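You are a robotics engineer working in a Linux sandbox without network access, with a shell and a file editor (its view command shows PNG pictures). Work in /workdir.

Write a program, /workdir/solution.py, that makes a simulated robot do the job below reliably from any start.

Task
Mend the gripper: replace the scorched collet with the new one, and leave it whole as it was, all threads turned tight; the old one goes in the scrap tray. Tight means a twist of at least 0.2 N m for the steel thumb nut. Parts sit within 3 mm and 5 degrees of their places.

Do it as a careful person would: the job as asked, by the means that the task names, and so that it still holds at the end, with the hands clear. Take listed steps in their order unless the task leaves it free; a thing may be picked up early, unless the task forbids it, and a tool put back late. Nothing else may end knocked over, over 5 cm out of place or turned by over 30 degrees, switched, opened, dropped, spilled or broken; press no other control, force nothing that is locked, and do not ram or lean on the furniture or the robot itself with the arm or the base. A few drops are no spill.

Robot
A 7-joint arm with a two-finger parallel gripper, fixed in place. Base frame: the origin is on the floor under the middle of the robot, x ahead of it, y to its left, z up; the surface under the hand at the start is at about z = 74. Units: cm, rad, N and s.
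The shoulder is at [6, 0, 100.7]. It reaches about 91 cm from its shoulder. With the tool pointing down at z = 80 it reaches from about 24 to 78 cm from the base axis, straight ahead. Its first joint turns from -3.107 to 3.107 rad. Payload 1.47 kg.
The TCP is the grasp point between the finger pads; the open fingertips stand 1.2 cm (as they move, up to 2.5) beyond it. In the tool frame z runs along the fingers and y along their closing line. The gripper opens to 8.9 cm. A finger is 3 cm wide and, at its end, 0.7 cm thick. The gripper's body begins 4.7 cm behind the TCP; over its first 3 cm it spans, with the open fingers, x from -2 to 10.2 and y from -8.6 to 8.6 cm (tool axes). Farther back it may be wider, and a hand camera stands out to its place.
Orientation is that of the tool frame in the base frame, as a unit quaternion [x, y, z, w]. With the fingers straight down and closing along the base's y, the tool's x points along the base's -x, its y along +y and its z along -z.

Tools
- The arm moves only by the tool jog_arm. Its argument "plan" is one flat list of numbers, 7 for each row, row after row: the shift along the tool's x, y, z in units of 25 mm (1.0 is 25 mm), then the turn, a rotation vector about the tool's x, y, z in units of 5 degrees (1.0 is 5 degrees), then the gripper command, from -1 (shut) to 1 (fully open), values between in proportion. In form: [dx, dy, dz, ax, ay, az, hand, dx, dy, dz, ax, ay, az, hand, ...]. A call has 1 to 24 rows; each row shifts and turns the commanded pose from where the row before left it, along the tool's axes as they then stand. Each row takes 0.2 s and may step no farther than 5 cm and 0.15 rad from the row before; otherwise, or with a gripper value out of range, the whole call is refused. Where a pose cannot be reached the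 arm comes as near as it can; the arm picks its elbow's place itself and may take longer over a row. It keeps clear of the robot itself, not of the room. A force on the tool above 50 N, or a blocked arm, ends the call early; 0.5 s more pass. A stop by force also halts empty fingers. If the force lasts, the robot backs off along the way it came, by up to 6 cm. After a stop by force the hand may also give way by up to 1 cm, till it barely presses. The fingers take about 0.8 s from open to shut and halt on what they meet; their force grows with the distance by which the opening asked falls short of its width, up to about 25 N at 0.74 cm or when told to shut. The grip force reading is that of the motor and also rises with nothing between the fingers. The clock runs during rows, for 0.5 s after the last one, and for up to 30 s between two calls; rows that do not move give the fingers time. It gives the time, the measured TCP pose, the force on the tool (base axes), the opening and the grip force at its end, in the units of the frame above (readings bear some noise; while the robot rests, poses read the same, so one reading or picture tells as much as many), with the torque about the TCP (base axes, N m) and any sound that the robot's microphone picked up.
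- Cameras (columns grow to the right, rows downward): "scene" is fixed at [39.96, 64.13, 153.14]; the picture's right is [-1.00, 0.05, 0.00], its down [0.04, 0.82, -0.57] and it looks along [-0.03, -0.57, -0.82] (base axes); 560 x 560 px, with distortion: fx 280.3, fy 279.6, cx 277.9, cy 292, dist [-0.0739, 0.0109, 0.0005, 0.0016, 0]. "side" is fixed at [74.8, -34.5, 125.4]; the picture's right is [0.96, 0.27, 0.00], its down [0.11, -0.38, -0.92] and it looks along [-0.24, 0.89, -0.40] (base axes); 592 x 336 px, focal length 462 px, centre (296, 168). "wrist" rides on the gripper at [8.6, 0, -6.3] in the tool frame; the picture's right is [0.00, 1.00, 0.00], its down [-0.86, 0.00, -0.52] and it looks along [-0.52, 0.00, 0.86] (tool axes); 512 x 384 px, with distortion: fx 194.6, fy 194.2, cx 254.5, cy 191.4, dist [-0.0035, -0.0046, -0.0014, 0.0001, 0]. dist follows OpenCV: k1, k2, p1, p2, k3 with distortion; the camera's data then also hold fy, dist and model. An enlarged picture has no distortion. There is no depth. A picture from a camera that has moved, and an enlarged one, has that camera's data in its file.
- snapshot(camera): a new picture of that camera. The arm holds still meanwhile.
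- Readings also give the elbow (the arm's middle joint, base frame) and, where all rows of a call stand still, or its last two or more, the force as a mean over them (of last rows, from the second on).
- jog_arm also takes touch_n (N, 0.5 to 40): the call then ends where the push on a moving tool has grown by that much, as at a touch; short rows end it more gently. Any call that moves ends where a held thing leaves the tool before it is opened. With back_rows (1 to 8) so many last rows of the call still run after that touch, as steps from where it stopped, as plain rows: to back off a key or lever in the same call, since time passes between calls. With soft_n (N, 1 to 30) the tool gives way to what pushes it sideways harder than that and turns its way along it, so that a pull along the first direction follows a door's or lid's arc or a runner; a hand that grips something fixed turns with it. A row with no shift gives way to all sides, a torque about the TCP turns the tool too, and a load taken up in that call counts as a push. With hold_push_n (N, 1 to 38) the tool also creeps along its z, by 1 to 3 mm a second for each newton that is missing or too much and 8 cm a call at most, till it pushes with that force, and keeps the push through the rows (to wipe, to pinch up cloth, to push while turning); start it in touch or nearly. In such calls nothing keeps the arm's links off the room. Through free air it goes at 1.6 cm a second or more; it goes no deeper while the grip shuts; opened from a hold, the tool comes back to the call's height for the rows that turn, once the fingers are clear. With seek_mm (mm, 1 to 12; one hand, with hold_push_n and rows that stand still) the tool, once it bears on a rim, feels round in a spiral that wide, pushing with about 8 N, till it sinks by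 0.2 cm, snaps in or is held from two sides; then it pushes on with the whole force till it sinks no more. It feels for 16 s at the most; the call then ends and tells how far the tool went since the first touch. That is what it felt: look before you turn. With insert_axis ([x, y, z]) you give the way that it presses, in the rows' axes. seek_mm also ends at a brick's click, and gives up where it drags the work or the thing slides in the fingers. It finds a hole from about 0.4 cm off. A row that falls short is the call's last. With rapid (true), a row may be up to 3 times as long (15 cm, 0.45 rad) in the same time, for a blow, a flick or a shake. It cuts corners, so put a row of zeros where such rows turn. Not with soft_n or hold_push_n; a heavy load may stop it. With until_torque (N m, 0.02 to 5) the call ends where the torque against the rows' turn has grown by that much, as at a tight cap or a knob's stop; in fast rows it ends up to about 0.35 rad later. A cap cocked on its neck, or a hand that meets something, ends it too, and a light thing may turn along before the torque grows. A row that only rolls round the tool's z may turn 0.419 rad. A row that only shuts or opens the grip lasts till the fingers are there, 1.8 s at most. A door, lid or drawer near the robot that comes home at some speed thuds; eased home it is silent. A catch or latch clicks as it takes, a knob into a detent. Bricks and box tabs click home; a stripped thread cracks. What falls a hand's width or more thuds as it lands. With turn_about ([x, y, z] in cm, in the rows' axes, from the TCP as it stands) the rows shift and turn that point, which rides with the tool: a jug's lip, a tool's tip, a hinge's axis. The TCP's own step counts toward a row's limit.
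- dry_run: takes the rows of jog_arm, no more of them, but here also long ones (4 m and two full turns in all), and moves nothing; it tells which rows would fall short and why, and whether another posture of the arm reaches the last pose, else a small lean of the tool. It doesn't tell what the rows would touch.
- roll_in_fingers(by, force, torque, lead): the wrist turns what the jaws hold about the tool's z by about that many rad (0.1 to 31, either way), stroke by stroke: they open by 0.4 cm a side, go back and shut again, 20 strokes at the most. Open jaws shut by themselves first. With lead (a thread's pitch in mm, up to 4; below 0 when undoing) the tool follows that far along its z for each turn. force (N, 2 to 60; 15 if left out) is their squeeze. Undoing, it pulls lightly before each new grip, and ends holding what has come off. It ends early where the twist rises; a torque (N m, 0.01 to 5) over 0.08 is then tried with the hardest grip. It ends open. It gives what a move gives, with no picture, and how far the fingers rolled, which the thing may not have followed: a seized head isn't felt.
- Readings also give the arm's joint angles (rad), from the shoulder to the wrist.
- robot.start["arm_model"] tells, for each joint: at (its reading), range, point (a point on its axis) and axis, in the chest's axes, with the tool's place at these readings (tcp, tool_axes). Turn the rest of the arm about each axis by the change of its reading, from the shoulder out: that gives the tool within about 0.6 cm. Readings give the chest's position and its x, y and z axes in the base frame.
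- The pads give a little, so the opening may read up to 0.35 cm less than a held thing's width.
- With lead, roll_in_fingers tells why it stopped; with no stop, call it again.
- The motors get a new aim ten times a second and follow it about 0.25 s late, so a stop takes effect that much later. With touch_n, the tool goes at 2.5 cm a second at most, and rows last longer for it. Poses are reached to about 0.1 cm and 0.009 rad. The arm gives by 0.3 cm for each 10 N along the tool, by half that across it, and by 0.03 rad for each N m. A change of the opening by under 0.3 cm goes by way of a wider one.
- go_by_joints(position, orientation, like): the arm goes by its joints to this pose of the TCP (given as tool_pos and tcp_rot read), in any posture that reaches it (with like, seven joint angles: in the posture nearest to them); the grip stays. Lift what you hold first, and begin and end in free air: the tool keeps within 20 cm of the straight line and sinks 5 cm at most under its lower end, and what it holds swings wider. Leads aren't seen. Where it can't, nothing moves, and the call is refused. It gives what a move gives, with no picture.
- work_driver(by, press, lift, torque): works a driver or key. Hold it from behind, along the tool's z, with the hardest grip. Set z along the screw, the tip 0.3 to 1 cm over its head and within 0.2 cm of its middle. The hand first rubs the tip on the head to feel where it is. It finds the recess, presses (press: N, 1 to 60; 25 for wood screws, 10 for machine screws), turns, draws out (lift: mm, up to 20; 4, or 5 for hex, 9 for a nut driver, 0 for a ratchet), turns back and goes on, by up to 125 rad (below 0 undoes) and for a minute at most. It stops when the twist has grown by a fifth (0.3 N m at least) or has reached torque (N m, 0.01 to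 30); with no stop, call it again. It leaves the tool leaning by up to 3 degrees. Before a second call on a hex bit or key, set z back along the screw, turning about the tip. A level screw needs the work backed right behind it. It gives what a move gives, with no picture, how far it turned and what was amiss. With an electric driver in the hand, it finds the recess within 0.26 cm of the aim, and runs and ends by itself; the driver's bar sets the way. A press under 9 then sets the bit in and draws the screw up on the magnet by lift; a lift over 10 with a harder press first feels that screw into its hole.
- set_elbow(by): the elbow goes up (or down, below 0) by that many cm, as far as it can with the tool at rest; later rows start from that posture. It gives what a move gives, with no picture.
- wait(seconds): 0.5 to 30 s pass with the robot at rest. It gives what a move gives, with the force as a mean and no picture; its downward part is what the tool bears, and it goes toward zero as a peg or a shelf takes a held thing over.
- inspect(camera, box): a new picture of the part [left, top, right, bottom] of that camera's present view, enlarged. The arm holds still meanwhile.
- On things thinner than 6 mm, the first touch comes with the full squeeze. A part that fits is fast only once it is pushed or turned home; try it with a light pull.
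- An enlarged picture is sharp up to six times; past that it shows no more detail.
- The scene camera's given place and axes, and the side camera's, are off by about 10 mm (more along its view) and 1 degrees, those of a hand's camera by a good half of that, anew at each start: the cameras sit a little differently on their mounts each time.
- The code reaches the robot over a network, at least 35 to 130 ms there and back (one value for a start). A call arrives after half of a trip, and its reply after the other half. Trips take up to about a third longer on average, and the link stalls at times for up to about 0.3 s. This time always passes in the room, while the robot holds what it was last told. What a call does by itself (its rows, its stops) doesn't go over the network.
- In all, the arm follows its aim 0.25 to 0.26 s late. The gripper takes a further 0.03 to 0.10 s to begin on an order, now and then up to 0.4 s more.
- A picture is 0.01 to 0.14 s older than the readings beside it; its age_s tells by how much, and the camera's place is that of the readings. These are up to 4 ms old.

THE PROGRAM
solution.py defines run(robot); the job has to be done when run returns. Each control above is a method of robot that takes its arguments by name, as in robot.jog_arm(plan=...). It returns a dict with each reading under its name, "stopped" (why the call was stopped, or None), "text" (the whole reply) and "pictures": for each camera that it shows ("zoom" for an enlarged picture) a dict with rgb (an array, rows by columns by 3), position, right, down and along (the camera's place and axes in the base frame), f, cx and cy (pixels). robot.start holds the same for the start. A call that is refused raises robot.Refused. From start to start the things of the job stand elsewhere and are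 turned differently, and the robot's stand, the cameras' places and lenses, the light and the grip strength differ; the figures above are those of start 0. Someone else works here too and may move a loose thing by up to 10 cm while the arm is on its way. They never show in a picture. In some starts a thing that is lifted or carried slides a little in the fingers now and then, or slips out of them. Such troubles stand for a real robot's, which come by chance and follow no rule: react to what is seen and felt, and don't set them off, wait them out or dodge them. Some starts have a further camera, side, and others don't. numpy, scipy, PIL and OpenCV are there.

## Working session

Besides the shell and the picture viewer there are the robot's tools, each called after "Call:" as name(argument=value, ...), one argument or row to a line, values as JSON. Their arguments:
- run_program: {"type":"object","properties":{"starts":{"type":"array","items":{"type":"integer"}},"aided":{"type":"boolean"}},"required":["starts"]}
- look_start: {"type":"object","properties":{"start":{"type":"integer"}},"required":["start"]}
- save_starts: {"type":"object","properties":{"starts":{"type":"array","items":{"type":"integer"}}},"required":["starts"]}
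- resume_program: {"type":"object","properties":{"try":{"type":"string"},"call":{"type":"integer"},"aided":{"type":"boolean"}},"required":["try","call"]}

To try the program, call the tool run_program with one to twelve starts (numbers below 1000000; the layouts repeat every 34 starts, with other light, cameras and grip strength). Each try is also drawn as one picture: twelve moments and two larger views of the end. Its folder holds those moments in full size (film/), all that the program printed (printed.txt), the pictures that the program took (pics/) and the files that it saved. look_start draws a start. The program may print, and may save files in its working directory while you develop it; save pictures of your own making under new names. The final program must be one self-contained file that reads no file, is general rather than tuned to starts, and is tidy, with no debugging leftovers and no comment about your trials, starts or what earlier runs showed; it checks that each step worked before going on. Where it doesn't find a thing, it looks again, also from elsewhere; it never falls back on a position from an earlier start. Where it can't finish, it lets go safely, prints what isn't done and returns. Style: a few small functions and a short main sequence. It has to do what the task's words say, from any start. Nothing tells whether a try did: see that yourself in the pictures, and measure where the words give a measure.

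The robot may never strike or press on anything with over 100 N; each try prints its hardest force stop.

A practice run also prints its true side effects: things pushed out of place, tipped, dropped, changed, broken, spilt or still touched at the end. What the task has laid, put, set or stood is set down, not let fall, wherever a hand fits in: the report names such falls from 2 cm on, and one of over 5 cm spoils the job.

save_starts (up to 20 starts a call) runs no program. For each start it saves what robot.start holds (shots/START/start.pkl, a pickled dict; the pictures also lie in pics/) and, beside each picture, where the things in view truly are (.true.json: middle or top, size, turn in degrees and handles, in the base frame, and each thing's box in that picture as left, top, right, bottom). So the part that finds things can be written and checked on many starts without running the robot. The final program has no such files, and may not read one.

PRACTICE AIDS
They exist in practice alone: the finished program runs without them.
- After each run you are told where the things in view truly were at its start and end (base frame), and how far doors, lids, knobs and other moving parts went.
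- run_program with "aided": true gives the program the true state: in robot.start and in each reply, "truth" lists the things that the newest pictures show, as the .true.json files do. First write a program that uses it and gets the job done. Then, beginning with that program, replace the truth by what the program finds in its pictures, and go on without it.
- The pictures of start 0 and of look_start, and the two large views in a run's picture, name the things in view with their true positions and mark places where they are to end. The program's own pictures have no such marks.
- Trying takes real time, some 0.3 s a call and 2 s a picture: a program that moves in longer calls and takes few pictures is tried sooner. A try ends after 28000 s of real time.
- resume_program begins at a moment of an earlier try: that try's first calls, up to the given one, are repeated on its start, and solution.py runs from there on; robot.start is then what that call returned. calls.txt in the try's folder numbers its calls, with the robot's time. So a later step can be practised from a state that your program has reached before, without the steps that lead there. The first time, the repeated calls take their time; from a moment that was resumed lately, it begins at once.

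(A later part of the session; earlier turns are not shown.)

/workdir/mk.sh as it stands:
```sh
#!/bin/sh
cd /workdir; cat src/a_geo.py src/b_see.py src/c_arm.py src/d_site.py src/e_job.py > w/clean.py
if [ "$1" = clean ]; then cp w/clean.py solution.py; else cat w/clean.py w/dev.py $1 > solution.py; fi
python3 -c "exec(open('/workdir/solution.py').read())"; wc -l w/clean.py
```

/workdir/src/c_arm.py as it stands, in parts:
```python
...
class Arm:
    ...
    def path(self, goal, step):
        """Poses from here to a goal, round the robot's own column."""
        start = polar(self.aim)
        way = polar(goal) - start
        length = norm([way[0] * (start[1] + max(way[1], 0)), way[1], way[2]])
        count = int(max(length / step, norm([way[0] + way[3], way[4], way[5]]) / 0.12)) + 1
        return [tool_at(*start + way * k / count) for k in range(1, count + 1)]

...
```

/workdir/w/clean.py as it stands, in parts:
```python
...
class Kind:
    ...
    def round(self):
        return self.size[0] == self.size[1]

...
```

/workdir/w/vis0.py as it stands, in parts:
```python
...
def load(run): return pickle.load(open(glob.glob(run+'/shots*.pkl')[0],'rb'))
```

```bash
cd /workdir; grep '^WALL ' runs/042_*/log.txt; grep -c "meet the robot" runs/042_*/log.txt; grep -n "RAISED" runs/042_*/log.txt | cut -c1-160 | head -60
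```

```text
runs/042_start1/log.txt:WALL spacer LYING [-0.69 61.78] ok in 114 s
runs/042_start1/log.txt:WALL spacer LYING [-0.18 36.09] ok in 79 s
runs/042_start1/log.txt:WALL thumb nut LYING [-0.48 36.  ] ok in 84 s
runs/042_start1/log.txt:WALL thumb nut [-0.74 42.82] ok in 38 s
runs/042_start1/log.txt:WALL new collet LYING [ 0.07 36.08] ok in 88 s
runs/042_start121/log.txt:WALL spacer LYING [ 0.9 45.2] ok in 80 s
runs/042_start121/log.txt:WALL spacer LYING [ 1.88 54.56] ok in 87 s
runs/042_start121/log.txt:WALL thumb nut [ 1.44 38.33] ok in 36 s
runs/042_start121/log.txt:WALL thumb nut LYING [ 1.13 42.04] ok in 82 s
runs/042_start121/log.txt:WALL new collet LYING [ 1.04 49.73] ok in 118 s
runs/042_start19/log.txt:WALL spacer LYING [ 0.87 45.8 ] ok in 86 s
runs/042_start19/log.txt:WALL spacer LYING [ 1.73 48.56] ok in 82 s
runs/042_start19/log.txt:WALL thumb nut LYING [ 1.09 42.96] ok in 95 s
runs/042_start19/log.txt:WALL thumb nut [ 1.9  51.67] ok in 41 s
runs/042_start19/log.txt:WALL new collet LYING [ 1.   50.64] ok in 121 s
runs/042_start21/log.txt:WALL spacer LYING [ 1.76 60.6 ] ok in 108 s
runs/042_start21/log.txt:WALL spacer LYING [ 0.84 44.26] ok in 77 s
runs/042_start21/log.txt:WALL thumb nut LYING [ 0.69 61.77] ok in 122 s
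runs/042_start21/log.txt:WALL thumb nut LYING [ 0.76 51.63] ok in 131 s
runs/042_start21/log.txt:WALL new collet LYING [ 1.63 58.1 ] ok in 122 s
runs/042_start55/log.txt:WALL spacer LYING [ 0.84 44.27] ok in 157 s
runs/042_start55/log.txt:WALL spacer LYING [ 1.76 60.58] ok in 111 s
runs/042_start55/log.txt:WALL thumb nut LYING [ 0.69 61.79] ok in 377 s
runs/042_start55/log.txt:WALL thumb nut LYING [ 0.76 51.65] ok in 121 s
runs/042_start55/log.txt:WALL new collet LYING [ 1.63 58.09] ok in 123 s
runs/042_start6/log.txt:WALL spacer LYING [ 0.72 45.33] ok in 88 s
runs/042_start6/log.txt:WALL spacer LYING [ 0.27 46.25] ok in 84 s
runs/042_start6/log.txt:WALL thumb nut [ 0.48 45.39] ok in 39 s
runs/042_start6/log.txt:WALL thumb nut LYING [ 0.36 52.94] ok in 98 s
runs/042_start6/log.txt:WALL new collet LYING [ 0.33 61.62] ok in 97 s
runs/042_start87/log.txt:WALL spacer LYING [ 0.9  45.23] ok in 82 s
runs/042_start87/log.txt:WALL spacer LYING [ 1.88 55.02] ok in 157 s
runs/042_start87/log.txt:WALL thumb nut LYING [ 1.44 38.33] ok in 86 s
runs/042_start87/log.txt:WALL thumb nut [ 1.13 42.06] ok in 38 s
runs/042_start87/log.txt:WALL new collet LYING [ 1.04 49.75] ok in 115 s
runs/042_start89/log.txt:WALL spacer LYING [ 1.76 60.15] ok in 117 s
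runs/042_start89/log.txt:WALL spacer LYING [ 1.74 36.04] ok in 81 s
runs/042_start89/log.txt:WALL thumb nut LYING [ 1.35 38.95] ok in 80 s
runs/042_start89/log.txt:WALL thumb nut LYING [ 1.62 57.61] ok in 97 s
runs/042_start89/log.txt:WALL new collet LYING [ 1.24 45.54] ok in 92 s
runs/042_start1/log.txt:0
runs/042_start121/log.txt:1
runs/042_start19/log.txt:0
runs/042_start21/log.txt:5
runs/042_start55/log.txt:5
runs/042_start6/log.txt:5
runs/042_start87/log.txt:0
runs/042_start89/log.txt:1
runs/042_start121/log.txt:300:   FEEL RAISED Missed('the fingers are empty')
runs/042_start121/log.txt:301: SET_DOWN RAISED Missed('the fingers are empty')
runs/042_start121/log.txt:375:  HAUL RAISED Missed('the fingers are empty')
runs/042_start121/log.txt:376: SET_DOWN RAISED Missed('the fingers are empty')
runs/042_start121/log.txt:694:   FEEL RAISED Missed("the arm doesn't get there")
runs/042_start121/log.txt:700:   FEEL RAISED Missed("the arm doesn't get there")
runs/042_start121/log.txt:916: TAKE RAISED Missed('the fingers are empty')
runs/042_start21/log.txt:578:   FEEL RAISED Missed("the arm doesn't get there")
runs/042_start21/log.txt:584:   FEEL RAISED Missed("the arm doesn't get there")
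runs/042_start21/log.txt:587:   FEEL RAISED Missed("the arm doesn't get there")
runs/042_start55/log.txt:327:  HAUL RAISED Missed('the fingers are empty')
runs/042_start55/log.txt:328: SET_DOWN RAISED Missed('the fingers are empty')
runs/042_start55/log.txt:534:   FEEL RAISED Missed("the arm doesn't get there")
runs/042_start55/log.txt:535: SET_DOWN RAISED Missed("the arm doesn't get there")
runs/042_start55/log.txt:536: SET_RIGHT RAISED Missed("the arm doesn't get there")
runs/042_start55/log.txt:546:   FEEL RAISED Missed("the arm doesn't get there")
runs/042_start55/log.txt:610: TAKE RAISED Missed('the fingers are empty')
runs/042_start55/log.txt:899:   FEEL RAISED Missed('the fingers are empty')
runs/042_start55/log.txt:900: TAKE RAISED Missed('the fingers are empty')
runs/042_start55/log.txt:1039: TAKE RAISED Missed('the thumb nut is gripped badly')
runs/042_start55/log.txt:1061: TAKE RAISED Missed('the thumb nut is gripped badly')
runs/042_start6/log.txt:812:   FEEL RAISED Missed("the arm doesn't get there")
runs/042_start6/log.txt:813: SET_DOWN RAISED Missed("the arm doesn't get there")
runs/042_start6/log.txt:814: SET_RIGHT RAISED Missed("the arm doesn't get there")
runs/042_start6/log.txt:820:   FEEL RAISED Missed("the arm doesn't get there")
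runs/042_start6/log.txt:964:   FEEL RAISED Missed("the arm doesn't get there")
runs/042_start6/log.txt:965: SET_DOWN RAISED Missed("the arm doesn't get there")
runs/042_start6/log.txt:966: SET_RIGHT RAISED Missed("the arm doesn't get there")
runs/042_start87/log.txt:335:  HAUL RAISED Missed('the fingers are empty')
runs/042_start87/log.txt:336: SET_DOWN RAISED Missed('the fingers are empty')
runs/042_start87/log.txt:646: TAKE RAISED Missed('the fingers are empty')
runs/042_start89/log.txt:895:   FEEL RAISED Missed("the arm doesn't get there")
runs/042_start89/log.txt:896: SET_DOWN RAISED Missed("the arm doesn't get there")
runs/042_start89/log.txt:897: SET_RIGHT RAISED Missed("the arm doesn't get there")
runs/042_start89/log.txt:1031:  HAUL RAISED Missed('the fingers are empty')
runs/042_start89/log.txt:1032: SET_DOWN RAISED Missed('the fingers are empty')
runs/042_start89/log.txt:1033: SET_RIGHT RAISED Missed('the fingers are empty')
```

```bash
cd /workdir; ./mk.sh clean; cp -r src src_043; cp w/clean.py w/clean_043.py; awk 'length>120' solution.py | wc -l; python3 -m pyflakes solution.py 2>&1 | head; grep -n -i -E "truth|open\(|pickle|print\(|debug|trial|start [0-9]" solution.py
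```

```text
1093 w/clean.py
0
python3.13: No module named pyflakes
1091:        print(f'Stopped: {trouble}. Not done: {", ".join(step.__name__.replace("_", " ") for step in steps)}.')
```

Call:
run_program(
  starts=[452,453,454,455,456,457,458,459,460,461,462,463],
)

```text
start 452: the program ran to its end; ended at 1279 s after 679 calls; force stops 0; side effects: none; picture: runs/043_start452/film.png
truly, at the start (base frame, cm): collet middle [56.6, 43.1, 81.8], turned -45.0 degrees; new collet middle [61.2, 55.7, 76.0], turned -105.0 degrees; collet middle [61.7, 38.0, 81.8], turned -45.0 degrees; collet middle [64.3, 35.4, 81.8], turned -45.0 degrees; silver keeper plate middle [60.5, 39.2, 80.6], turned -45.0 degrees; black stripper plate middle [60.5, 39.2, 83.4], turned -45.0 degrees; white spacer middle [66.7, 33.0, 82.0], turned -45.0 degrees; steel thumb nut middle [54.2, 45.5, 84.5], turned -45.0 degrees; steel thumb nut middle [66.7, 33.0, 84.5], turned -45.0 degrees; scorched collet middle [59.2, 40.5, 81.8], turned -45.0 degrees; scrap top [46.6, 59.5, 74.4], turned -10.0 degrees
truly, at the end (base frame, cm): collet middle [56.6, 43.1, 81.8], turned -45.0 degrees; new collet middle [59.2, 40.5, 81.8], turned 165.0 degrees; collet middle [61.7, 38.0, 81.8], turned -45.0 degrees; collet middle [64.3, 35.4, 81.8], turned -45.0 degrees; silver keeper plate middle [60.5, 39.2, 80.6], turned -45.0 degrees; black stripper plate middle [60.5, 39.3, 83.4], turned -45.0 degrees; white spacer middle [66.7, 33.0, 82.0], turned -44.0 degrees; steel thumb nut middle [54.2, 45.5, 84.5], turned -153.0 degrees; steel thumb nut middle [66.7, 33.0, 84.5], turned -126.0 degrees; scorched collet middle [47.2, 59.7, 76.4], turned 56.0 degrees; scrap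 top [46.6, 59.5, 74.4], turned -10.0 degrees; scrap tray middle [46.6, 59.5, 75.5], turned -10.0 degrees

start 453: the program ran to its end; ended at 1322 s after 673 calls; force stops 0; side effects: none; picture: runs/043_start453/film.png
truly, at the start (base frame, cm): collet middle [53.1, 39.5, 81.8], turned -45.0 degrees; new collet middle [84.5, 26.3, 76.0], turned 7.0 degrees; collet middle [58.2, 34.4, 81.8], turned -45.0 degrees; collet middle [60.7, 31.9, 81.8], turned -45.0 degrees; silver keeper plate middle [56.9, 35.7, 80.6], turned -45.0 degrees; black stripper plate middle [56.9, 35.7, 83.4], turned -45.0 degrees; white spacer middle [63.1, 29.5, 82.0], turned -45.0 degrees; steel thumb nut middle [50.7, 41.9, 84.5], turned -45.0 degrees; steel thumb nut middle [63.1, 29.5, 84.5], turned -45.0 degrees; scorched collet middle [55.6, 37.0, 81.8], turned -45.0 degrees; scrap top [46.4, 54.3, 74.4], turned -47.0 degrees; scrap tray middle [46.4, 54.3, 75.5], turned -47.0 degrees
truly, at the end (base frame, cm): collet middle [53.1, 39.5, 81.8], turned -45.0 degrees; new collet middle [55.7, 37.0, 81.8], turned 122.0 degrees; collet middle [58.2, 34.4, 81.8], turned -45.0 degrees; collet middle [60.7, 31.9, 81.8], turned -45.0 degrees; silver keeper plate middle [57.0, 35.7, 80.6], turned -45.0 degrees; black stripper plate middle [56.9, 35.8, 83.4], turned -45.0 degrees; white spacer middle [63.2, 29.5, 82.0], turned -45.0 degrees; steel thumb nut middle [50.7, 41.9, 84.5], turned -45.0 degrees; steel thumb nut middle [63.1, 29.5, 84.5], turned -115.0 degrees; scorched collet middle [46.4, 54.2, 76.4], turned -127.0 degrees; scrap top [46.4, 54.3, 74.4], turned -47.0 degrees; scrap tray middle [46.4, 54.3, 75.5], turned -47.0 degrees; leaflet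 middle [67.1, 62.9, 87.3], turned -51.0 degrees

start 454: the program ran to its end; ended at 2239 s after 1137 calls; force stops 0; side effects: cg nut2 on the floor; picture: runs/043_start454/film.png
truly, at the start (base frame, cm): collet middle [60.5, -9.6, 81.8], turned -90.0 degrees; new collet middle [43.2, -14.1, 76.0], turned 162.0 degrees; collet middle [60.5, -16.8, 81.8], turned -90.0 degrees; collet middle [60.5, -20.4, 81.8], turned -90.0 degrees; silver keeper plate middle [60.5, -15.0, 80.6], turned -90.0 degrees; black stripper plate middle [60.5, -15.0, 83.4], turned -90.0 degrees; white spacer middle [60.5, -6.2, 82.0], turned -90.0 degrees; white spacer middle [60.5, -23.8, 82.0], turned -90.0 degrees; steel thumb nut middle [60.5, -6.2, 84.5], turned -90.0 degrees; steel thumb nut middle [60.5, -23.8, 84.5], turned -90.0 degrees; scorched collet middle [60.5, -13.2, 81.8], turned -90.0 degrees; scrap top [52.4, 12.0, 74.4], turned -52.0 degrees; scrap tray middle [52.4, 12.0, 75.5], turned -52.0 degrees
truly, at the end (base frame, cm): collet middle [60.5, -9.6, 81.8], turned -90.0 degrees; new collet middle [60.5, -13.2, 81.8], turned 154.0 degrees; collet middle [60.5, -16.8, 81.8], turned -90.0 degrees; collet middle [60.5, -20.4, 81.8], turned -90.0 degrees; silver keeper plate middle [60.5, -14.9, 80.6], turned -90.0 degrees; black stripper plate middle [60.5, -15.0, 83.4], turned -90.0 degrees; white spacer middle [60.5, -6.2, 82.0], turned 159.0 degrees; white spacer middle [60.5, -23.8, 82.0], turned -90.0 degrees; steel thumb nut middle [60.5, -6.2, 84.6], turned -172.0 degrees; steel thumb nut middle [45.0, -304.9, 0.7], turned -87.0 degrees; scorched collet middle [52.4, 12.2, 76.4], turned -165.0 degrees; scrap top [52.4,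 12.1, 74.4], turned -52.0 degrees
Stopped: the thumb nut can't be found. Not done: put together, tighten nuts, check.

start 455: the program ran to its end; ended at 1332 s after 672 calls; force stops 0; side effects: none; picture: runs/043_start455/film.png
truly, at the start (base frame, cm): collet middle [60.5, -9.6, 81.8], turned -90.0 degrees; new collet middle [71.0, -37.8, 76.0], turned -165.0 degrees; collet middle [60.5, -16.8, 81.8], turned -90.0 degrees; collet middle [60.5, -20.4, 81.8], turned -90.0 degrees; silver keeper plate middle [60.5, -15.0, 80.6], turned -90.0 degrees; black stripper plate middle [60.5, -15.0, 83.4], turned -90.0 degrees; white spacer middle [60.5, -23.8, 82.0], turned -90.0 degrees; steel thumb nut middle [60.5, -6.2, 84.5], turned -90.0 degrees; steel thumb nut middle [60.5, -23.8, 84.5], turned -90.0 degrees; scorched collet middle [60.5, -13.2, 81.8], turned -90.0 degrees; scrap top [54.9, 9.9, 74.4], turned -66.0 degrees; scrap tray middle [54.9, 9.9, 75.5], turned -66.0 degrees
truly, at the end (base frame, cm): collet middle [60.5, -9.6, 81.8], turned -90.0 degrees; new collet middle [60.6, -13.2, 81.8], turned 135.0 degrees; collet middle [60.5, -16.8, 81.8], turned -90.0 degrees; collet middle [60.5, -20.4, 81.8], turned -90.0 degrees; silver keeper plate middle [60.6, -15.0, 80.6], turned -90.0 degrees; black stripper plate middle [60.6, -15.0, 83.4], turned -90.0 degrees; white spacer middle [60.6, -6.2, 82.0], turned -86.0 degrees; white spacer middle [60.6, -23.8, 82.0], turned -90.0 degrees; steel thumb nut middle [60.5, -6.2, 84.5], turned -89.0 degrees; steel thumb nut middle [60.5, -23.8, 84.5], turned -163.0 degrees; scorched collet middle [54.9, 9.9, 76.4], turned 11.0 degrees; scrap top [54.9, 9.9, 74.4], turned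 -66.0 degrees; scrap tray middle [54.9, 9.9, 75.5], turned -66.0 degrees

start 456: the program ran to its end; ended at 1343 s after 712 calls; force stops 0; side effects: none; picture: runs/043_start456/film.png
truly, at the start (base frame, cm): collet middle [60.2, 32.5, 81.8], turned -45.0 degrees; new collet middle [84.3, 13.2, 76.0], turned 47.0 degrees; collet middle [65.3, 27.4, 81.8], turned -45.0 degrees; collet middle [67.8, 24.8, 81.8], turned -45.0 degrees; silver keeper plate middle [64.0, 28.6, 80.6], turned -45.0 degrees; black stripper plate middle [64.0, 28.6, 83.4], turned -45.0 degrees; steel thumb nut middle [57.8, 34.9, 84.5], turned -45.0 degrees; steel thumb nut middle [70.2, 22.4, 84.5], turned -45.0 degrees; scorched collet middle [62.7, 29.9, 81.8], turned -45.0 degrees; scrap top [45.3, 42.8, 74.4], turned -82.0 degrees; scrap tray middle [45.3, 42.8, 75.5], turned -82.0 degrees
truly, at the end (base frame, cm): collet middle [60.2, 32.5, 81.8], turned -45.0 degrees; new collet middle [62.8, 29.9, 81.8], turned -6.0 degrees; collet middle [65.3, 27.4, 81.8], turned -45.0 degrees; collet middle [67.8, 24.8, 81.8], turned -45.0 degrees; silver keeper plate middle [64.0, 28.6, 80.6], turned -45.0 degrees; black stripper plate middle [64.1, 28.6, 83.4], turned -45.0 degrees; white spacer middle [57.7, 34.9, 82.0], turned -45.0 degrees; steel thumb nut middle [57.8, 34.9, 84.5], turned -48.0 degrees; steel thumb nut middle [70.2, 22.4, 84.5], turned -109.0 degrees; scorched collet middle [45.4, 42.8, 76.4], turned 47.0 degrees; scrap top [45.3, 42.8, 74.4], turned -82.0 degrees; scrap tray middle [45.3, 42.8, 75.5], turned -82.0 degrees

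start 457: the program ran to its end; ended at 960 s after 479 calls; force stops 0; side effects: cg nut1 on the floor; picture: runs/043_start457/film.png
truly, at the start (base frame, cm): collet middle [53.1, 46.6, 81.8], turned -45.0 degrees; new collet middle [44.1, 33.2, 76.0], turned 82.0 degrees; collet middle [58.2, 41.5, 81.8], turned -45.0 degrees; collet middle [60.7, 39.0, 81.8], turned -45.0 degrees; silver keeper plate middle [56.9, 42.8, 80.6], turned -45.0 degrees; black stripper plate middle [56.9, 42.8, 83.4], turned -45.0 degrees; white spacer middle [50.7, 49.0, 82.0], turned -45.0 degrees; white spacer middle [63.1, 36.6, 82.0], turned -45.0 degrees; steel thumb nut middle [50.7, 49.0, 84.5], turned -45.0 degrees; steel thumb nut middle [63.1, 36.6, 84.5], turned -45.0 degrees; scorched collet middle [55.6, 44.1, 81.8], turned -45.0 degrees; scrap top [43.9, 60.9, 74.4], turned -51.0 degrees; scrap tray middle [43.9, 60.9, 75.5], turned -51.0 degrees
truly, at the end (base frame, cm): collet middle [53.1, 46.6, 81.8], turned -45.0 degrees; new collet middle [44.1, 33.2, 76.0], turned 82.0 degrees; collet middle [58.2, 41.5, 81.8], turned -45.0 degrees; collet middle [60.8, 39.0, 81.8], turned -45.0 degrees; silver keeper plate middle [56.9, 42.8, 80.6], turned -45.0 degrees; black stripper plate middle [56.9, 42.8, 83.4], turned -45.0 degrees; white spacer middle [50.7, 49.0, 82.0], turned -45.0 degrees; white spacer middle [63.2, 36.6, 82.0], turned -45.0 degrees; steel thumb nut middle [-69.9, 16.6, 1.4], turned 8.0 degrees; steel thumb nut middle [31.1, 36.8, 74.7], turned -137.0 degrees; scorched collet middle [55.7, 44.1, 81.8], turned -45.0 degrees; scrap top [43.9, 60.9, 74.4], turned -51.0 degrees; scrap tray middle [43.9, 60.9, 75.5],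 turned -51.0 degrees
Stopped: the thumb nut can't be found. Not done: take apart, change collet, put together, tighten nuts, check.

start 458: the program ran to its end; ended at 1376 s after 719 calls; force stops 0; side effects: none; picture: runs/043_start458/film.png
truly, at the start (base frame, cm): collet middle [60.5, -14.6, 81.8], turned -90.0 degrees; new collet middle [73.5, -39.1, 76.0], turned 134.0 degrees; collet middle [60.5, -21.8, 81.8], turned -90.0 degrees; collet middle [60.5, -25.4, 81.8], turned -90.0 degrees; silver keeper plate middle [60.5, -20.0, 80.6], turned -90.0 degrees; black stripper plate middle [60.5, -20.0, 83.4], turned -90.0 degrees; white spacer middle [60.5, -11.2, 82.0], turned -90.0 degrees; white spacer middle [60.5, -28.8, 82.0], turned -90.0 degrees; steel thumb nut middle [60.5, -11.2, 84.5], turned -90.0 degrees; steel thumb nut middle [60.5, -28.8, 84.5], turned -90.0 degrees; scorched collet middle [60.5, -18.2, 81.8], turned -90.0 degrees; scrap top [60.2, 4.7, 74.4], turned -97.0 degrees; scrap tray middle [60.2, 4.7, 75.5], turned -97.0 degrees
truly, at the end (base frame, cm): collet middle [60.6, -14.6, 81.8], turned -90.0 degrees; new collet middle [60.5, -18.2, 81.8], turned 75.0 degrees; collet middle [60.5, -21.8, 81.8], turned -90.0 degrees; collet middle [60.5, -25.4, 81.8], turned -90.0 degrees; silver keeper plate middle [60.5, -20.0, 80.6], turned -90.0 degrees; black stripper plate middle [60.6, -20.0, 83.4], turned -90.0 degrees; white spacer middle [60.5, -11.1, 82.0], turned -91.0 degrees; white spacer middle [60.6, -28.8, 82.0], turned -90.0 degrees; steel thumb nut middle [60.5, -11.2, 84.5], turned -89.0 degrees; steel thumb nut middle [60.5, -28.8, 84.5], turned -160.0 degrees; scorched collet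 middle [60.3, 4.7, 76.4], turned 5.0 degrees; scrap top [60.2, 4.7, 74.4], turned -97.0 degrees; scrap tray middle [60.2, 4.7, 75.5], turned -97.0 degrees; leaflet middle [89.7, -17.9, 87.3], turned -94.0 degrees

start 459: the program ran to its end; ended at 786 s after 365 calls; force stops 0; side effects: none; picture: runs/043_start459/film.png
truly, at the start (base frame, cm): collet middle [60.5, -9.6, 81.8], turned -90.0 degrees; new collet middle [71.0, -37.5, 76.0], turned 162.0 degrees; collet middle [60.5, -16.8, 81.8], turned -90.0 degrees; collet middle [60.5, -20.4, 81.8], turned -90.0 degrees; silver keeper plate middle [60.5, -15.0, 80.6], turned -90.0 degrees; black stripper plate middle [60.5, -15.0, 83.4], turned -90.0 degrees; white spacer middle [60.5, -6.2, 82.0], turned -90.0 degrees; white spacer middle [60.5, -23.8, 82.0], turned -90.0 degrees; steel thumb nut middle [60.5, -6.2, 84.5], turned -90.0 degrees; steel thumb nut middle [60.5, -23.8, 84.5], turned -90.0 degrees; scorched collet middle [60.5, -13.2, 81.8], turned -90.0 degrees; scrap top [63.0, 12.9, 74.4], turned -54.0 degrees; scrap tray middle [63.0, 12.9, 75.5], turned -54.0 degrees
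truly, at the end (base frame, cm): collet middle [60.5, -9.6, 81.8], turned -90.0 degrees; new collet middle [15.2, -8.5, 6.1], turned -148.0 degrees; collet middle [60.5, -16.8, 81.8], turned -90.0 degrees; collet middle [60.5, -20.4, 81.8], turned -90.0 degrees; silver keeper plate middle [41.4, -50.5, 74.4], turned -90.0 degrees; black stripper plate middle [42.9, 20.7, 74.4], turned -90.0 degrees; white spacer middle [53.3, -39.5, 75.0], turned -40.0 degrees; white spacer middle [39.5, -3.1, 75.0], turned -18.0 degrees; steel thumb nut middle [38.1, -17.0, 74.7], turned 151.0 degrees; steel thumb nut middle [37.4, -29.3, 74.7], turned 154.0 degrees; scorched collet middle [63.0, 12.8, 76.4], turned -167.0 degrees; scrap top [63.0, 12.9, 74.4], turned -54.0 degrees
Stopped: the new collet can't be found. Not done: change collet, put together, tighten nuts, check.

start 460: the program ran to its end; ended at 1394 s after 709 calls; force stops 0; side effects: none; picture: runs/043_start460/film.png
truly, at the start (base frame, cm): collet middle [56.6, 36.0, 81.8], turned -45.0 degrees; new collet middle [84.2, 23.1, 76.0], turned 138.0 degrees; collet middle [61.7, 30.9, 81.8], turned -45.0 degrees; collet middle [64.3, 28.4, 81.8], turned -45.0 degrees; silver keeper plate middle [60.5, 32.2, 80.6], turned -45.0 degrees; black stripper plate middle [60.5, 32.2, 83.4], turned -45.0 degrees; white spacer middle [66.7, 26.0, 82.0], turned -45.0 degrees; steel thumb nut middle [54.2, 38.4, 84.5], turned -45.0 degrees; steel thumb nut middle [66.7, 26.0, 84.5], turned -45.0 degrees; scorched collet middle [59.2, 33.4, 81.8], turned -45.0 degrees; scrap top [46.9, 56.8, 74.4], turned -53.0 degrees
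truly, at the end (base frame, cm): collet middle [56.7, 36.0, 81.8], turned -45.0 degrees; new collet middle [59.2, 33.4, 81.8], turned -103.0 degrees; collet middle [61.7, 30.9, 81.8], turned -45.0 degrees; collet middle [64.3, 28.4, 81.8], turned -45.0 degrees; silver keeper plate middle [60.4, 32.2, 80.6], turned -45.0 degrees; black stripper plate middle [60.5, 32.1, 83.4], turned -45.0 degrees; white spacer middle [54.3, 38.4, 82.0], turned -45.0 degrees; white spacer middle [66.7, 26.0, 82.0], turned -45.0 degrees; steel thumb nut middle [54.2, 38.4, 84.5], turned -53.0 degrees; steel thumb nut middle [66.7, 25.9, 84.5], turned -106.0 degrees; scorched collet middle [46.1, 56.2, 76.4], turned -126.0 degrees; scrap top [46.9, 56.8, 74.4], turned -53.0 degrees; scrap tray middle [46.9, 56.8, 75.5], turned -53.0 degrees

start 461: the program ran to its end; ended at 1282 s after 663 calls; force stops 0; side effects: none; picture: runs/043_start461/film.png
truly, at the start (base frame, cm): collet middle [19.6, 60.5, 81.8], turned 0.0 degrees; new collet middle [45.0, 53.2, 76.0], turned 135.0 degrees; collet middle [26.8, 60.5, 81.8], turned 0.0 degrees; collet middle [30.4, 60.5, 81.8], turned 0.0 degrees; silver keeper plate middle [25.0, 60.5, 80.6], turned 0.0 degrees; black stripper plate middle [25.0, 60.5, 83.4], turned 0.0 degrees; white spacer middle [16.2, 60.5, 82.0], turned 0.0 degrees; white spacer middle [33.8, 60.5, 82.0], turned 0.0 degrees; steel thumb nut middle [16.2, 60.5, 84.5], turned 0.0 degrees; steel thumb nut middle [33.8, 60.5, 84.5], turned 0.0 degrees; scorched collet middle [23.2, 60.5, 81.8], turned 0.0 degrees; scrap top [1.9, 61.0, 74.4], turned -1.0 degrees
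truly, at the end (base frame, cm): collet middle [19.6, 60.5, 81.8], turned 0.0 degrees; new collet middle [23.3, 60.5, 81.8], turned -99.0 degrees; collet middle [26.8, 60.5, 81.8], turned 0.0 degrees; collet middle [30.4, 60.5, 81.8], turned 0.0 degrees; silver keeper plate middle [25.0, 60.5, 80.6], turned 0.0 degrees; black stripper plate middle [25.1, 60.6, 83.4], turned 0.0 degrees; white spacer middle [16.3, 60.5, 82.0], turned 0.0 degrees; white spacer middle [33.8, 60.6, 82.0], turned 0.0 degrees; steel thumb nut middle [16.2, 60.5, 84.5], turned 3.0 degrees; steel thumb nut middle [33.8, 60.5, 84.5], turned -69.0 degrees; scorched collet middle [1.9, 61.0, 76.4], turned -86.0 degrees; scrap top [1.9, 61.0, 74.4], turned -1.0 degrees; scrap tray middle [1.9, 61.0, 75.5], turned -1.0 degrees

start 462: the program ran to its end; ended at 1348 s after 707 calls; force stops 0; side effects: none; picture: runs/043_start462/film.png
truly, at the start (base frame, cm): collet middle [60.5, -9.6, 81.8], turned -90.0 degrees; new collet middle [71.6, -12.2, 76.0], turned 85.0 degrees; collet middle [60.5, -16.8, 81.8], turned -90.0 degrees; collet middle [60.5, -20.4, 81.8], turned -90.0 degrees; silver keeper plate middle [60.5, -15.0, 80.6], turned -90.0 degrees; black stripper plate middle [60.5, -15.0, 83.4], turned -90.0 degrees; white spacer middle [60.5, -6.2, 82.0], turned -90.0 degrees; white spacer middle [60.5, -23.8, 82.0], turned -90.0 degrees; steel thumb nut middle [60.5, -6.2, 84.5], turned -90.0 degrees; steel thumb nut middle [60.5, -23.8, 84.5], turned -90.0 degrees; scorched collet middle [60.5, -13.2, 81.8], turned -90.0 degrees; scrap top [55.2, 9.3, 74.4], turned -83.0 degrees; scrap tray middle [55.2, 9.3, 75.5], turned -83.0 degrees
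truly, at the end (base frame, cm): collet middle [60.5, -9.6, 81.8], turned -90.0 degrees; new collet middle [60.6, -13.2, 81.8], turned 29.0 degrees; collet middle [60.5, -16.8, 81.8], turned -90.0 degrees; collet middle [60.5, -20.4, 81.8], turned -90.0 degrees; silver keeper plate middle [60.5, -15.1, 80.6], turned -90.0 degrees; black stripper plate middle [60.6, -14.9, 83.4], turned -90.0 degrees; white spacer middle [60.5, -6.2, 82.0], turned -90.0 degrees; white spacer middle [60.6, -23.8, 82.0], turned -90.0 degrees; steel thumb nut middle [60.5, -6.2, 84.5], turned -165.0 degrees; steel thumb nut middle [60.5, -23.8, 84.5], turned -157.0 degrees; scorched collet middle [55.2, 9.4, 76.4], turned 11.0 degrees; scrap top [55.2, 9.3, 74.4], turned -83.0 degrees; scrap tray middle [55.2, 9.3, 75.5], turned -83.0 degrees; leaflet middle [90.3, -9.8, 87.3], turned -85.0 degrees

start 463: the program ran to its end; ended at 1310 s after 671 calls; force stops 0; side effects: none; picture: runs/043_start463/film.png
truly, at the start (base frame, cm): collet middle [24.6, 60.5, 81.8], turned 0.0 degrees; new collet middle [37.0, 45.0, 76.0], turned 176.0 degrees; collet middle [31.8, 60.5, 81.8], turned 0.0 degrees; collet middle [35.4, 60.5, 81.8], turned 0.0 degrees; silver keeper plate middle [30.0, 60.5, 80.6], turned 0.0 degrees; black stripper plate middle [30.0, 60.5, 83.4], turned 0.0 degrees; white spacer middle [38.8, 60.5, 82.0], turned 0.0 degrees; steel thumb nut middle [21.2, 60.5, 84.5], turned 0.0 degrees; steel thumb nut middle [38.8, 60.5, 84.5], turned 0.0 degrees; scorched collet middle [28.2, 60.5, 81.8], turned 0.0 degrees; scrap top [7.8, 69.6, 74.4], turned -20.0 degrees
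truly, at the end (base frame, cm): collet middle [24.6, 60.5, 81.8], turned 0.0 degrees; new collet middle [28.2, 60.6, 81.8], turned 120.0 degrees; collet middle [31.8, 60.5, 81.8], turned 0.0 degrees; collet middle [35.4, 60.5, 81.8], turned 0.0 degrees; silver keeper plate middle [30.0, 60.5, 80.6], turned 0.0 degrees; black stripper plate middle [30.0, 60.6, 83.4], turned 0.0 degrees; white spacer middle [38.8, 60.5, 82.0], turned 0.0 degrees; steel thumb nut middle [21.2, 60.5, 84.5], turned 9.0 degrees; steel thumb nut middle [38.8, 60.5, 84.5], turned -92.0 degrees; scorched collet middle [7.6, 68.9, 76.4], turned 88.0 degrees; scrap top [7.8, 69.6, 74.4], turned -20.0 degrees; scrap tray middle [7.8, 69.6, 75.5], turned -20.0 degrees
```

```bash
cd /workdir; ls runs/043_start454 ; head -5 runs/043_start454/calls.txt; for s in 454 457 459; do echo == $s; ls runs/043_start$s/pics | wc -l; grep -n -i -E "left|slip|thud" runs/043_start$s/calls.txt | head; done; cat w/mont.py; cat w/slips.py; ls runs/043_start457/pics | head; cat runs/043_start457/pics/$(ls runs/043_start457/pics | grep json | sed -n 30p)
```

```text
calls.txt
film
film.png
pics
printed.txt
solution.py
1 0.8 s jog_arm
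2 2.1 s jog_arm
3 5.3 s go_by_joints
4 7.5 s jog_arm
5 7.5 s inspect
== 454
620
== 457
280
== 459
102
import sys,glob,os,json,cv2,numpy as np
r,a,b=sys.argv[1],int(sys.argv[2]),int(sys.argv[3])
T={int(l.split()[0]):l.split()[1] for l in open(r+'/calls.txt')}
fs=sorted((int(os.path.basename(f).split('_')[0]),f) for f in glob.glob(r+'/pics/*_zoom.png'))
ims=[]
for n,f in fs:
    if a<=n<=b:
        im=cv2.resize(cv2.imread(f),(400,300)); j=json.load(open(f[:-3]+'json'))
        cv2.putText(im,'%d %ss %s'%(n,T.get(n-1),np.round(j['position'])),(4,16),0,0.5,(0,0,255),1); ims.append(im)
while len(ims)%4: ims.append(ims[0]*0)
cv2.imwrite('/workdir/w/m.png',np.vstack([np.hstack(ims[i:i+4]) for i in range(0,len(ims),4)]))
import glob,re,sys
for r in sorted(glob.glob('/workdir/runs/'+sys.argv[1]+'_*')):
    try: L=open(r+'/log.txt').read().split('\n')
    except: continue
    carry=''
    for i,l in enumerate(L):
        if l.startswith('CARRY') and 'RAISED' not in l: carry=l.split(' ',2)[2]
        if l.startswith('RECOVER') and 'RAISED' not in l:
            why=[x for x in L[i-4:i] if 'RAISED' in x]
            if not why or 'empty' not in why[-1]: continue
            pos=[x for x in L[i-12:i] if x.startswith('     .')][-2:]
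            tr=next((x for x in L[i:i+60] if 'recognise' in x),'')
            print(r[-11:].strip('/s'),carry,'|',why[0].split()[0],' -> '.join(re.search(r'\[[^\]]*\]',p).group(0) for p in pos),'|',tr[tr.find('ERR') if 'ERR' in tr else tr.find('truth'):][:110])
000_scene.json
000_scene.png
000_side.json
000_side.png
000_wrist.json
000_wrist.png
006_zoom.json
006_zoom.png
009_zoom.json
009_zoom.png
{"position": [30.74, 26.11, 100.76], "right": [0.7203, -0.6936, -0.0029], "down": [-0.6936, -0.7203, 0.0002], "along": [-0.0022, 0.002, -1.0], "f": 720.6, "cx": 244.8, "cy": 12.5, "age_s": 0.043}
```

```bash
cd /workdir; cat > w/seq.py <<'E'
import sys,glob,os,json,numpy as np
r=sys.argv[1]
C=[l.split() for l in open(r+'/calls.txt')]
P={int(os.path.basename(f).split('_')[0]):json.load(open(f)) for f in glob.glob(r+'/pics/*_zoom.json')}
a,b=int(sys.argv[2]),int(sys.argv[3])
line='';t0=0
for c in C:
    n,t=int(c[0]),float(c[1])
    if a<=n<=b:
        if c[3]=='inspect': print(line,'| %d %.0fs %s'%(n+1,t,np.round(P[n+1]['position']).astype(int).tolist())); line=''
        else: line+=' %.1f'%(t-t0)+('J' if c[3][0]=='g' else '')
    t0=t
E
python3 w/seq.py runs/043_start457 40 260 | head -24; echo; python3 w/seq.py runs/043_start459 290 400 | head -20; echo;  python3 w/seq.py runs/043_start454 400 660 | head -50
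```

```text
Traceback (most recent call last):
  File "/workdir/w/seq.py", line 10, in <module>
    if c[3]=='inspect': print(line,'| %d %.0fs %s'%(n+1,t,np.round(P[n+1]['position']).astype(int).tolist())); line=''
                                                                   ~^^^^^
KeyError: 45
Traceback (most recent call last):
  File "/workdir/w/seq.py", line 10, in <module>
    if c[3]=='inspect': print(line,'| %d %.0fs %s'%(n+1,t,np.round(P[n+1]['position']).astype(int).tolist())); line=''
                                                                   ~^^^^^
KeyError: 302
Traceback (most recent call last):
  File "/workdir/w/seq.py", line 10, in <module>
    if c[3]=='inspect': print(line,'| %d %.0fs %s'%(n+1,t,np.round(P[n+1]['position']).astype(int).tolist())); line=''
                                                                   ~^^^^^
KeyError: 401
```

```bash
cd /workdir; for r in 02 03 04; do for k in 0 1 2 3 4 5 6 7 8 9; do python3 w/slips.py $r$k; done; done > w/allslips.txt; wc -l w/allslips.txt; cut -c1-175 w/allslips.txt | grep -E "^0(20|21|23|26|28|30|31|41|42)|^(20|21|23|26|28|30|31|41|42)|^[0-9]_" | head -70
```

```text
320 w/allslips.txt
020_start9 stripper plate park | HAUL [63.96 28.45 89.47] -> [61.04 25.03 89.49] | truth [([54.5, 17.6, 74.4], -59.0, 180)] (0.3s)
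021_start10 stripper plate park | FEEL [67.73  2.08 81.91] -> [67.99  2.16 78.9 ] | ERR [ 0.04  0.01 -0.01] yaw -52.0 tilt 0 (0.3s)
021_start10 stripper plate park | FEEL [67.85  2.21 76.48] -> [67.75  2.2  80.23] | ERR [ 0.02  0.03 -0.01] yaw -52.0 tilt 0 (0.2s)
021_start10 spacer seat | HAUL [25.3  35.89 82.3 ] -> [40.42 34.94 82.28] | truth [([31.6, 36.3, 75.0], -128.0, 0)] (0.0s)
021_start10 stripper plate seat | HAUL [67.86  2.29 82.2 ] -> [56.75 28.62 82.37] | truth [([62.4, 20.3, 74.4], -45.0, 0)] (0.3s)
021_start11 spacer park | HAUL [43.8  34.84 82.07] -> [49.38 12.2  81.96] | truth [([48.7, 21.2, 75.0], -54.0, 0), ([28.7, 57.7, 75.0], -111.0, 0)] (0.1s)
021_start11 keeper plate seat | FEEL [67.73 -2.83 76.45] -> [67.74 -2.77 80.97] | ERR [-0.02 -0.06  0.01] yaw -45.0 tilt 0 (0.2s)
021_start13 thumb nut park | HAUL [ 60.49 -23.66  89.7 ] -> [ 50.6  -23.72  89.81] | truth [([60.5, -6.2, 84.5], -90.0, 0), ([50.6, -23.7, 74.7], -51.0, 0)] (0.0s)
021_start13 thumb nut park | FEEL [ 50.68 -23.65  76.82] -> [ 50.59 -23.74  79.11] | truth [([60.5, -6.2, 84.5], -90.0, 0), ([50.7, -23.7, 74.7], -54.0, 0)] (0.1s)
023_start1 stripper plate park | HAUL [ 60.52 -15.01  89.28] -> [ 52.47 -15.09  89.15] | truth [([49.7, -14.5, 74.4], -80.0, 0)] (0.3s)
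023_start1 spacer park | HAUL [ 60.38 -23.8   89.65] -> [ 50.45 -23.76  89.62] | truth [([60.5, -6.2, 82.0], -90.0, 0), ([53.4, -25.3, 74.7], -179.0, 90)] (0.0s)
023_start24 thumb nut park | HAUL [50.69 41.93 89.8 ] -> [45.1  36.33 89.67] | truth [([40.1, 31.4, 74.7], -65.0, 180), ([40.4, 20.6, 74.7], -137.0, 0)] (0.0s)
023_start25 spacer park | HAUL [59.96 25.97 82.07] -> [54.82 34.03 82.19] | ERR [ 0.03 -0.04  0.04] yaw -70.0 tilt 0 (0.0s)
023_start25 spacer park | HAUL [54.23 45.48 89.74] -> [48.42 39.68 89.48] | truth [([39.0, 49.6, 75.0], -12.0, 0)] (0.0s)
023_start25 scorched collet scrap | HAUL [59.29 40.56 89.33] -> [57.92 39.03 89.36] | truth [([62.7, 18.7, 75.5], -60.0, 96)] (0.1s)
023_start25 keeper plate seat | HAUL [27.4  50.74 82.47] -> [50.47 35.54 82.28] | ERR [ 2.59 -2.47  0.03] yaw -44.0 tilt 0 (0.2s)
023_start27 thumb nut park | HAUL [ 60.53 -28.89  89.82] -> [ 52.38 -29.12  89.74] | truth [([60.5, -11.2, 84.5], -90.0, 0), ([55.9, -29.0, 75.7], -61.0, 0)] (0.0s)
023_start29 thumb nut park | HAUL [63.14 36.54 89.72] -> [61.81 35.06 89.75] | truth [([50.7, 49.0, 84.5], -45.0, 0), ([62.9, 36.3, 85.3], -11.0, 33)] (0.0s)
023_start30 thumb nut park | HAUL [56.09 29.38 89.6 ] -> [56.13 29.49 81.27] | truth [([50.7, 49.0, 84.5], -45.0, 0), ([56.1, 29.5, 74.7], -40.0, 0)] (0.0s)
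023_start30 stripper plate park | HAUL [49.83 35.8  82.39] -> [46.63 39.18 82.3 ] | truth [([49.8, 35.8, 74.4], -43.0, 0)] (0.4s)
023_start30 spacer park | HAUL [63.21 36.61 89.88] -> [56.08 29.55 89.83] | truth [([50.7, 49.0, 82.0], -45.0, 0), ([57.9, 31.2, 75.0], -46.0, 0)] (0.0s)
023_start30 keeper plate seat | HAUL [67.29  4.57 82.21] -> [58.46 25.68 82.26] | truth [([60.6, 22.4, 74.4], -45.0, 0)] (0.3s)
023_start30 spacer seat | HAUL [43.66 41.86 82.17] -> [43.61 41.88 87.2 ] | ERR [-0.07  0.02  0.03] yaw -44.0 tilt 0 (0.0s)
023_start30 stripper plate seat | HAUL [20.19 53.7  82.31] -> [44.9  40.83 82.41] | truth [([42.0, 43.6, 74.4], -44.0, 0)] (0.3s)
023_start30 thumb nut seat | HAUL [56.02 29.64 89.68] -> [58.83 32.36 89.64] | truth [([50.7, 49.0, 84.6], 132.0, 0), ([56.9, 30.5, 74.7], -138.0, 0)] (0.0s)
023_start31 thumb nut park | HAUL [63.08 29.38 89.96] -> [55.85 22.49 89.93] | truth [([50.7, 41.9, 84.5], -45.0, 0), ([58.0, 24.2, 74.7], 8.0, 0)] (0.0s)
023_start31 thumb nut park | TAKE [39.74 43.98 86.56] -> [39.74 43.98 86.56] | truth [([50.7, 41.9, 84.5], -45.0, 0), ([16.0, 44.9, 74.7], 37.0, 0)] (0.0s)
023_start31 thumb nut park | TAKE [48.32 40.7  87.92] -> [48.3  40.7  87.94] | truth [([50.7, 41.9, 84.5], -45.0, 0), ([16.0, 44.9, 74.7], 37.0, 0)] (0.0s)
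023_start32 thumb nut park | UNSCREW [70.18 22.42 87.33] -> [70.18 22.44 88.29] | ERR [ 0.12  0.04 -0.55] yaw -10.0 tilt 0 (0.0s)
023_start32 thumb nut park | HAUL [50.58 27.95 89.68] -> [50.61 27.65 82.18] | truth [([50.5, 28.2, 74.7], 24.0, 0), ([29.4, 44.3, 74.7], -103.0, 0)] (0.0s)
023_start32 spacer seat | HAUL [50.87 27.56 89.73] -> [52.33 28.98 89.77] | truth [([47.6, 32.9, 75.0], 16.0, 180)] (0.0s)
023_start32 stripper plate seat | HAUL [56.95 21.27 89.18] -> [64.07 28.36 89.19] | ERR [ 8.68 10.64  9.01] yaw -37.0 tilt 180 (0.2s)
023_start32 thumb nut seat | HAUL [51.33 15.79 82.07] -> [50.99 24.51 82.21] | truth [([42.3, 12.3, 75.4], -120.0, 90), ([29.4, 44.3, 74.7], -103.0, 0)] (0.0s)
023_start33 thumb nut park | HAUL [70.18 22.53 89.76] -> [67.47 19.48 89.85] | truth [([57.8, 34.9, 84.5], -45.0, 0), ([56.4, 15.7, 74.7], -96.0, 180)] (0.0s)
023_start5 thumb nut park | HAUL [ 60.51 -18.81  89.73] -> [ 56.54 -18.97  89.59] | truth [([60.5, -1.2, 84.5], -90.0, 0), ([40.0, -26.8, 75.4], -63.0, 90)] (0.0s)
023_start6 spacer park | FEEL [63.15 36.59 83.93] -> [63.01 36.75 87.61] | ERR [ 0.02 -0.04  0.05] yaw -47.0 tilt 0 (0.0s)
023_start6 keeper plate park | HAUL [56.95 42.77 89.21] -> [54.09 40.08 89.02] | ERR [-0.03 -0.01  0.04] yaw -45.0 tilt 0 (0.3s)
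023_start6 new collet seat | HAUL [63.61 47.77 91.11] -> [63.38 40.25 90.93] | ERR [-10.05  -9.22   1.55] yaw -31.0 tilt 96 (0.0s)
023_start7 thumb nut park | HAUL [ 52.93 -23.16  84.75] -> [ 51.1  -39.34  84.54] | truth [([51.8, -37.1, 74.7], 167.0, 0), ([66.2, 15.6, 74.7], -149.0, 0)] (0.0s)
023_start7 spacer park | HAUL [ 50.48 -28.87  89.66] -> [ 50.48 -28.66  87.33] | ERR [-0.09  0.04 -0.01] yaw -91.0 tilt 0 (0.0s)
023_start7 scorched collet scrap | HAUL [ 60.48 -18.15  89.05] -> [ 56.33 -18.24  89.03] | truth [([42.5, -23.4, 75.4], 61.0, 96)] (0.0s)
023_start7 thumb nut seat | HAUL [ 51.27 -39.39  84.7 ] -> [ 52.8  -23.27  84.45] | truth [([48.2, -23.7, 74.7], -116.0, 180), ([66.2, 15.6, 74.7], -149.0, 0)] (0.0s)
023_start7 thumb nut seat | TAKE [ 49.88 -42.53  76.92] -> [ 49.88 -42.53  76.94] | ERR [ 0.04 -0.07  0.02] yaw -34.0 tilt 180 (0.0s)
023_start7 thumb nut seat | TAKE [ 49.71 -42.8   77.3 ] -> [ 49.8  -42.83  77.47] | ERR [ 0.05 -0.08  0.02] yaw -34.0 tilt 180 (0.0s)
023_start7 thumb nut seat | TAKE [ 49.42 -42.6   77.02] -> [ 49.42 -42.6   77.04] | ERR [ 0.03 -0.07  0.02] yaw -34.0 tilt 180 (0.0s)
023_start7 thumb nut seat | TAKE [ 49.32 -42.88  76.81] -> [ 49.32 -42.88  76.82] | ERR [ 0.   -0.07  0.02] yaw -34.0 tilt 180 (0.0s)
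023_start7 thumb nut seat | TAKE [ 49.19 -42.96  76.9 ] -> [ 49.18 -42.97  76.92] | ERR [0.02 0.02 0.02] yaw -34.0 tilt 180 (0.0s)
023_start7 thumb nut seat | TAKE [ 49.06 -42.77  76.96] -> [ 49.06 -42.77  76.97] | ERR [0.05 0.   0.02] yaw -34.0 tilt 180 (0.0s)
023_start7 thumb nut seat | TAKE [ 49.09 -42.6   77.43] -> [ 49.11 -42.62  77.43] | ERR [0.06 0.01 0.02] yaw -34.0 tilt 180 (0.0s)
023_start7 thumb nut seat | TAKE [ 49.21 -42.56  77.11] -> [ 49.21 -42.58  77.2 ] | ERR [ 0.06 -0.02  0.02] yaw -34.0 tilt 180 (0.0s)
023_start7 thumb nut seat | TAKE [ 49.07 -42.7   76.99] -> [ 49.06 -42.71  76.99] | ERR [0.02 0.02 0.02] yaw -34.0 tilt 180 (0.0s)
023_start7 thumb nut seat | TAKE [ 49.68 -42.41  77.31] -> [ 49.78 -42.47  77.57] | 
26_start103 spacer seat | HAUL [ 50.54 -23.6   89.81] -> [ 60.39 -23.84  89.54] | truth [([60.6, -6.2, 82.0], -90.0, 0)] (0.0s)
26_start103 spacer seat | TAKE [ 60.4  -23.71  83.8 ] -> [ 60.5  -23.73  83.79] | truth [([60.6, -6.2, 82.0], -90.0, 0)] (0.0s)
26_start103 spacer seat | TAKE [ 60.47 -23.68  83.68] -> [ 60.51 -23.69  83.7 ] | truth [([60.6, -6.2, 82.0], -90.0, 0)] (0.0s)
26_start103 spacer seat | TAKE [ 60.53 -23.66  83.76] -> [ 60.52 -23.74  83.85] | truth [([60.6, -6.2, 82.0], -90.0, 0)] (0.0s)
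26_start103 spacer seat | TAKE [ 60.55 -23.78  83.71] -> [ 60.5  -23.78  83.79] | truth [([60.6, -6.2, 82.0], -90.0, 0)] (0.0s)
26_start103 spacer seat | TAKE [ 60.56 -23.75  83.76] -> [ 60.52 -23.81  83.76] | truth [([60.6, -6.2, 82.0], -90.0, 0)] (0.0s)
26_start103 spacer seat | TAKE [ 60.58 -23.7   83.8 ] -> [ 60.5  -23.7   83.77] | truth [([60.6, -6.2, 82.0], -90.0, 0)] (0.0s)
26_start103 spacer seat | TAKE [ 60.4  -23.83  83.81] -> [ 60.51 -23.72  83.83] | truth [([60.6, -6.2, 82.0], -90.0, 0)] (0.0s)
26_start103 spacer seat | TAKE [ 60.42 -23.84  83.71] -> [ 60.47 -23.81  83.81] | truth [([60.6, -6.2, 82.0], -90.0, 0)] (0.0s)
26_start103 spacer seat | TAKE [ 60.34 -23.91  83.72] -> [ 60.51 -23.9   83.71] | truth [([60.6, -6.2, 82.0], -90.0, 0)] (0.0s)
26_start104 spacer seat | TAKE [39.81 34.68 76.8 ] -> [39.81 34.66 76.8 ] | truth [([57.7, 34.9, 82.0], -45.0, 0), ([41.8, 28.4, 75.0], -155.0, 0)] (0.0s)
26_start109 thumb nut seat | TAKE [ 50.06 -43.5   76.7 ] -> [ 50.06 -43.5   76.7 ] | truth [([60.5, -11.2, 84.6], -178.0, 0), ([44.9, -39.5, 74.7], 158.0, 0)] (0.0s)
26_start110 spacer park | HAUL [ 50.43 -21.26  89.82] -> [ 50.44 -21.29  82.21] | truth [([43.5, -32.0, 75.0], -40.0, 0)] (0.0s)
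26_start110 keeper plate park | HAUL [ 50.57 -30.07  81.17] -> [ 49.38 -28.61  81.31] | truth [] (0.3s)
26_start110 spacer seat | HAUL [ 31.96 -32.01  82.25] -> [ 43.26 -26.86  82.16] | truth [([41.9, -36.2, 74.7], -131.0, 90), ([43.5, -32.0, 75.0], -40.0, 0)] (0.0s)
26_start112 spacer seat | TAKE [51.24 14.5  76.87] -> [51.25 14.5  76.88] | truth [([49.7, 7.9, 75.0], 18.0, 0), ([26.5, 35.9, 75.0], -120.0, 0)] (0.0s)
26_start113 new collet seat | TAKE [22.39 33.49 77.67] -> [22.39 33.48 77.67] | truth [([29.7, 40.2, 76.0], 28.0, 0)] (0.0s)
28_start183 new collet seat | TAKE [ 71.13 -37.83  78.3 ] -> [ 71.13 -37.84  78.31] | truth [([77.6, -44.9, 76.0], -167.0, 0)] (0.0s)
```

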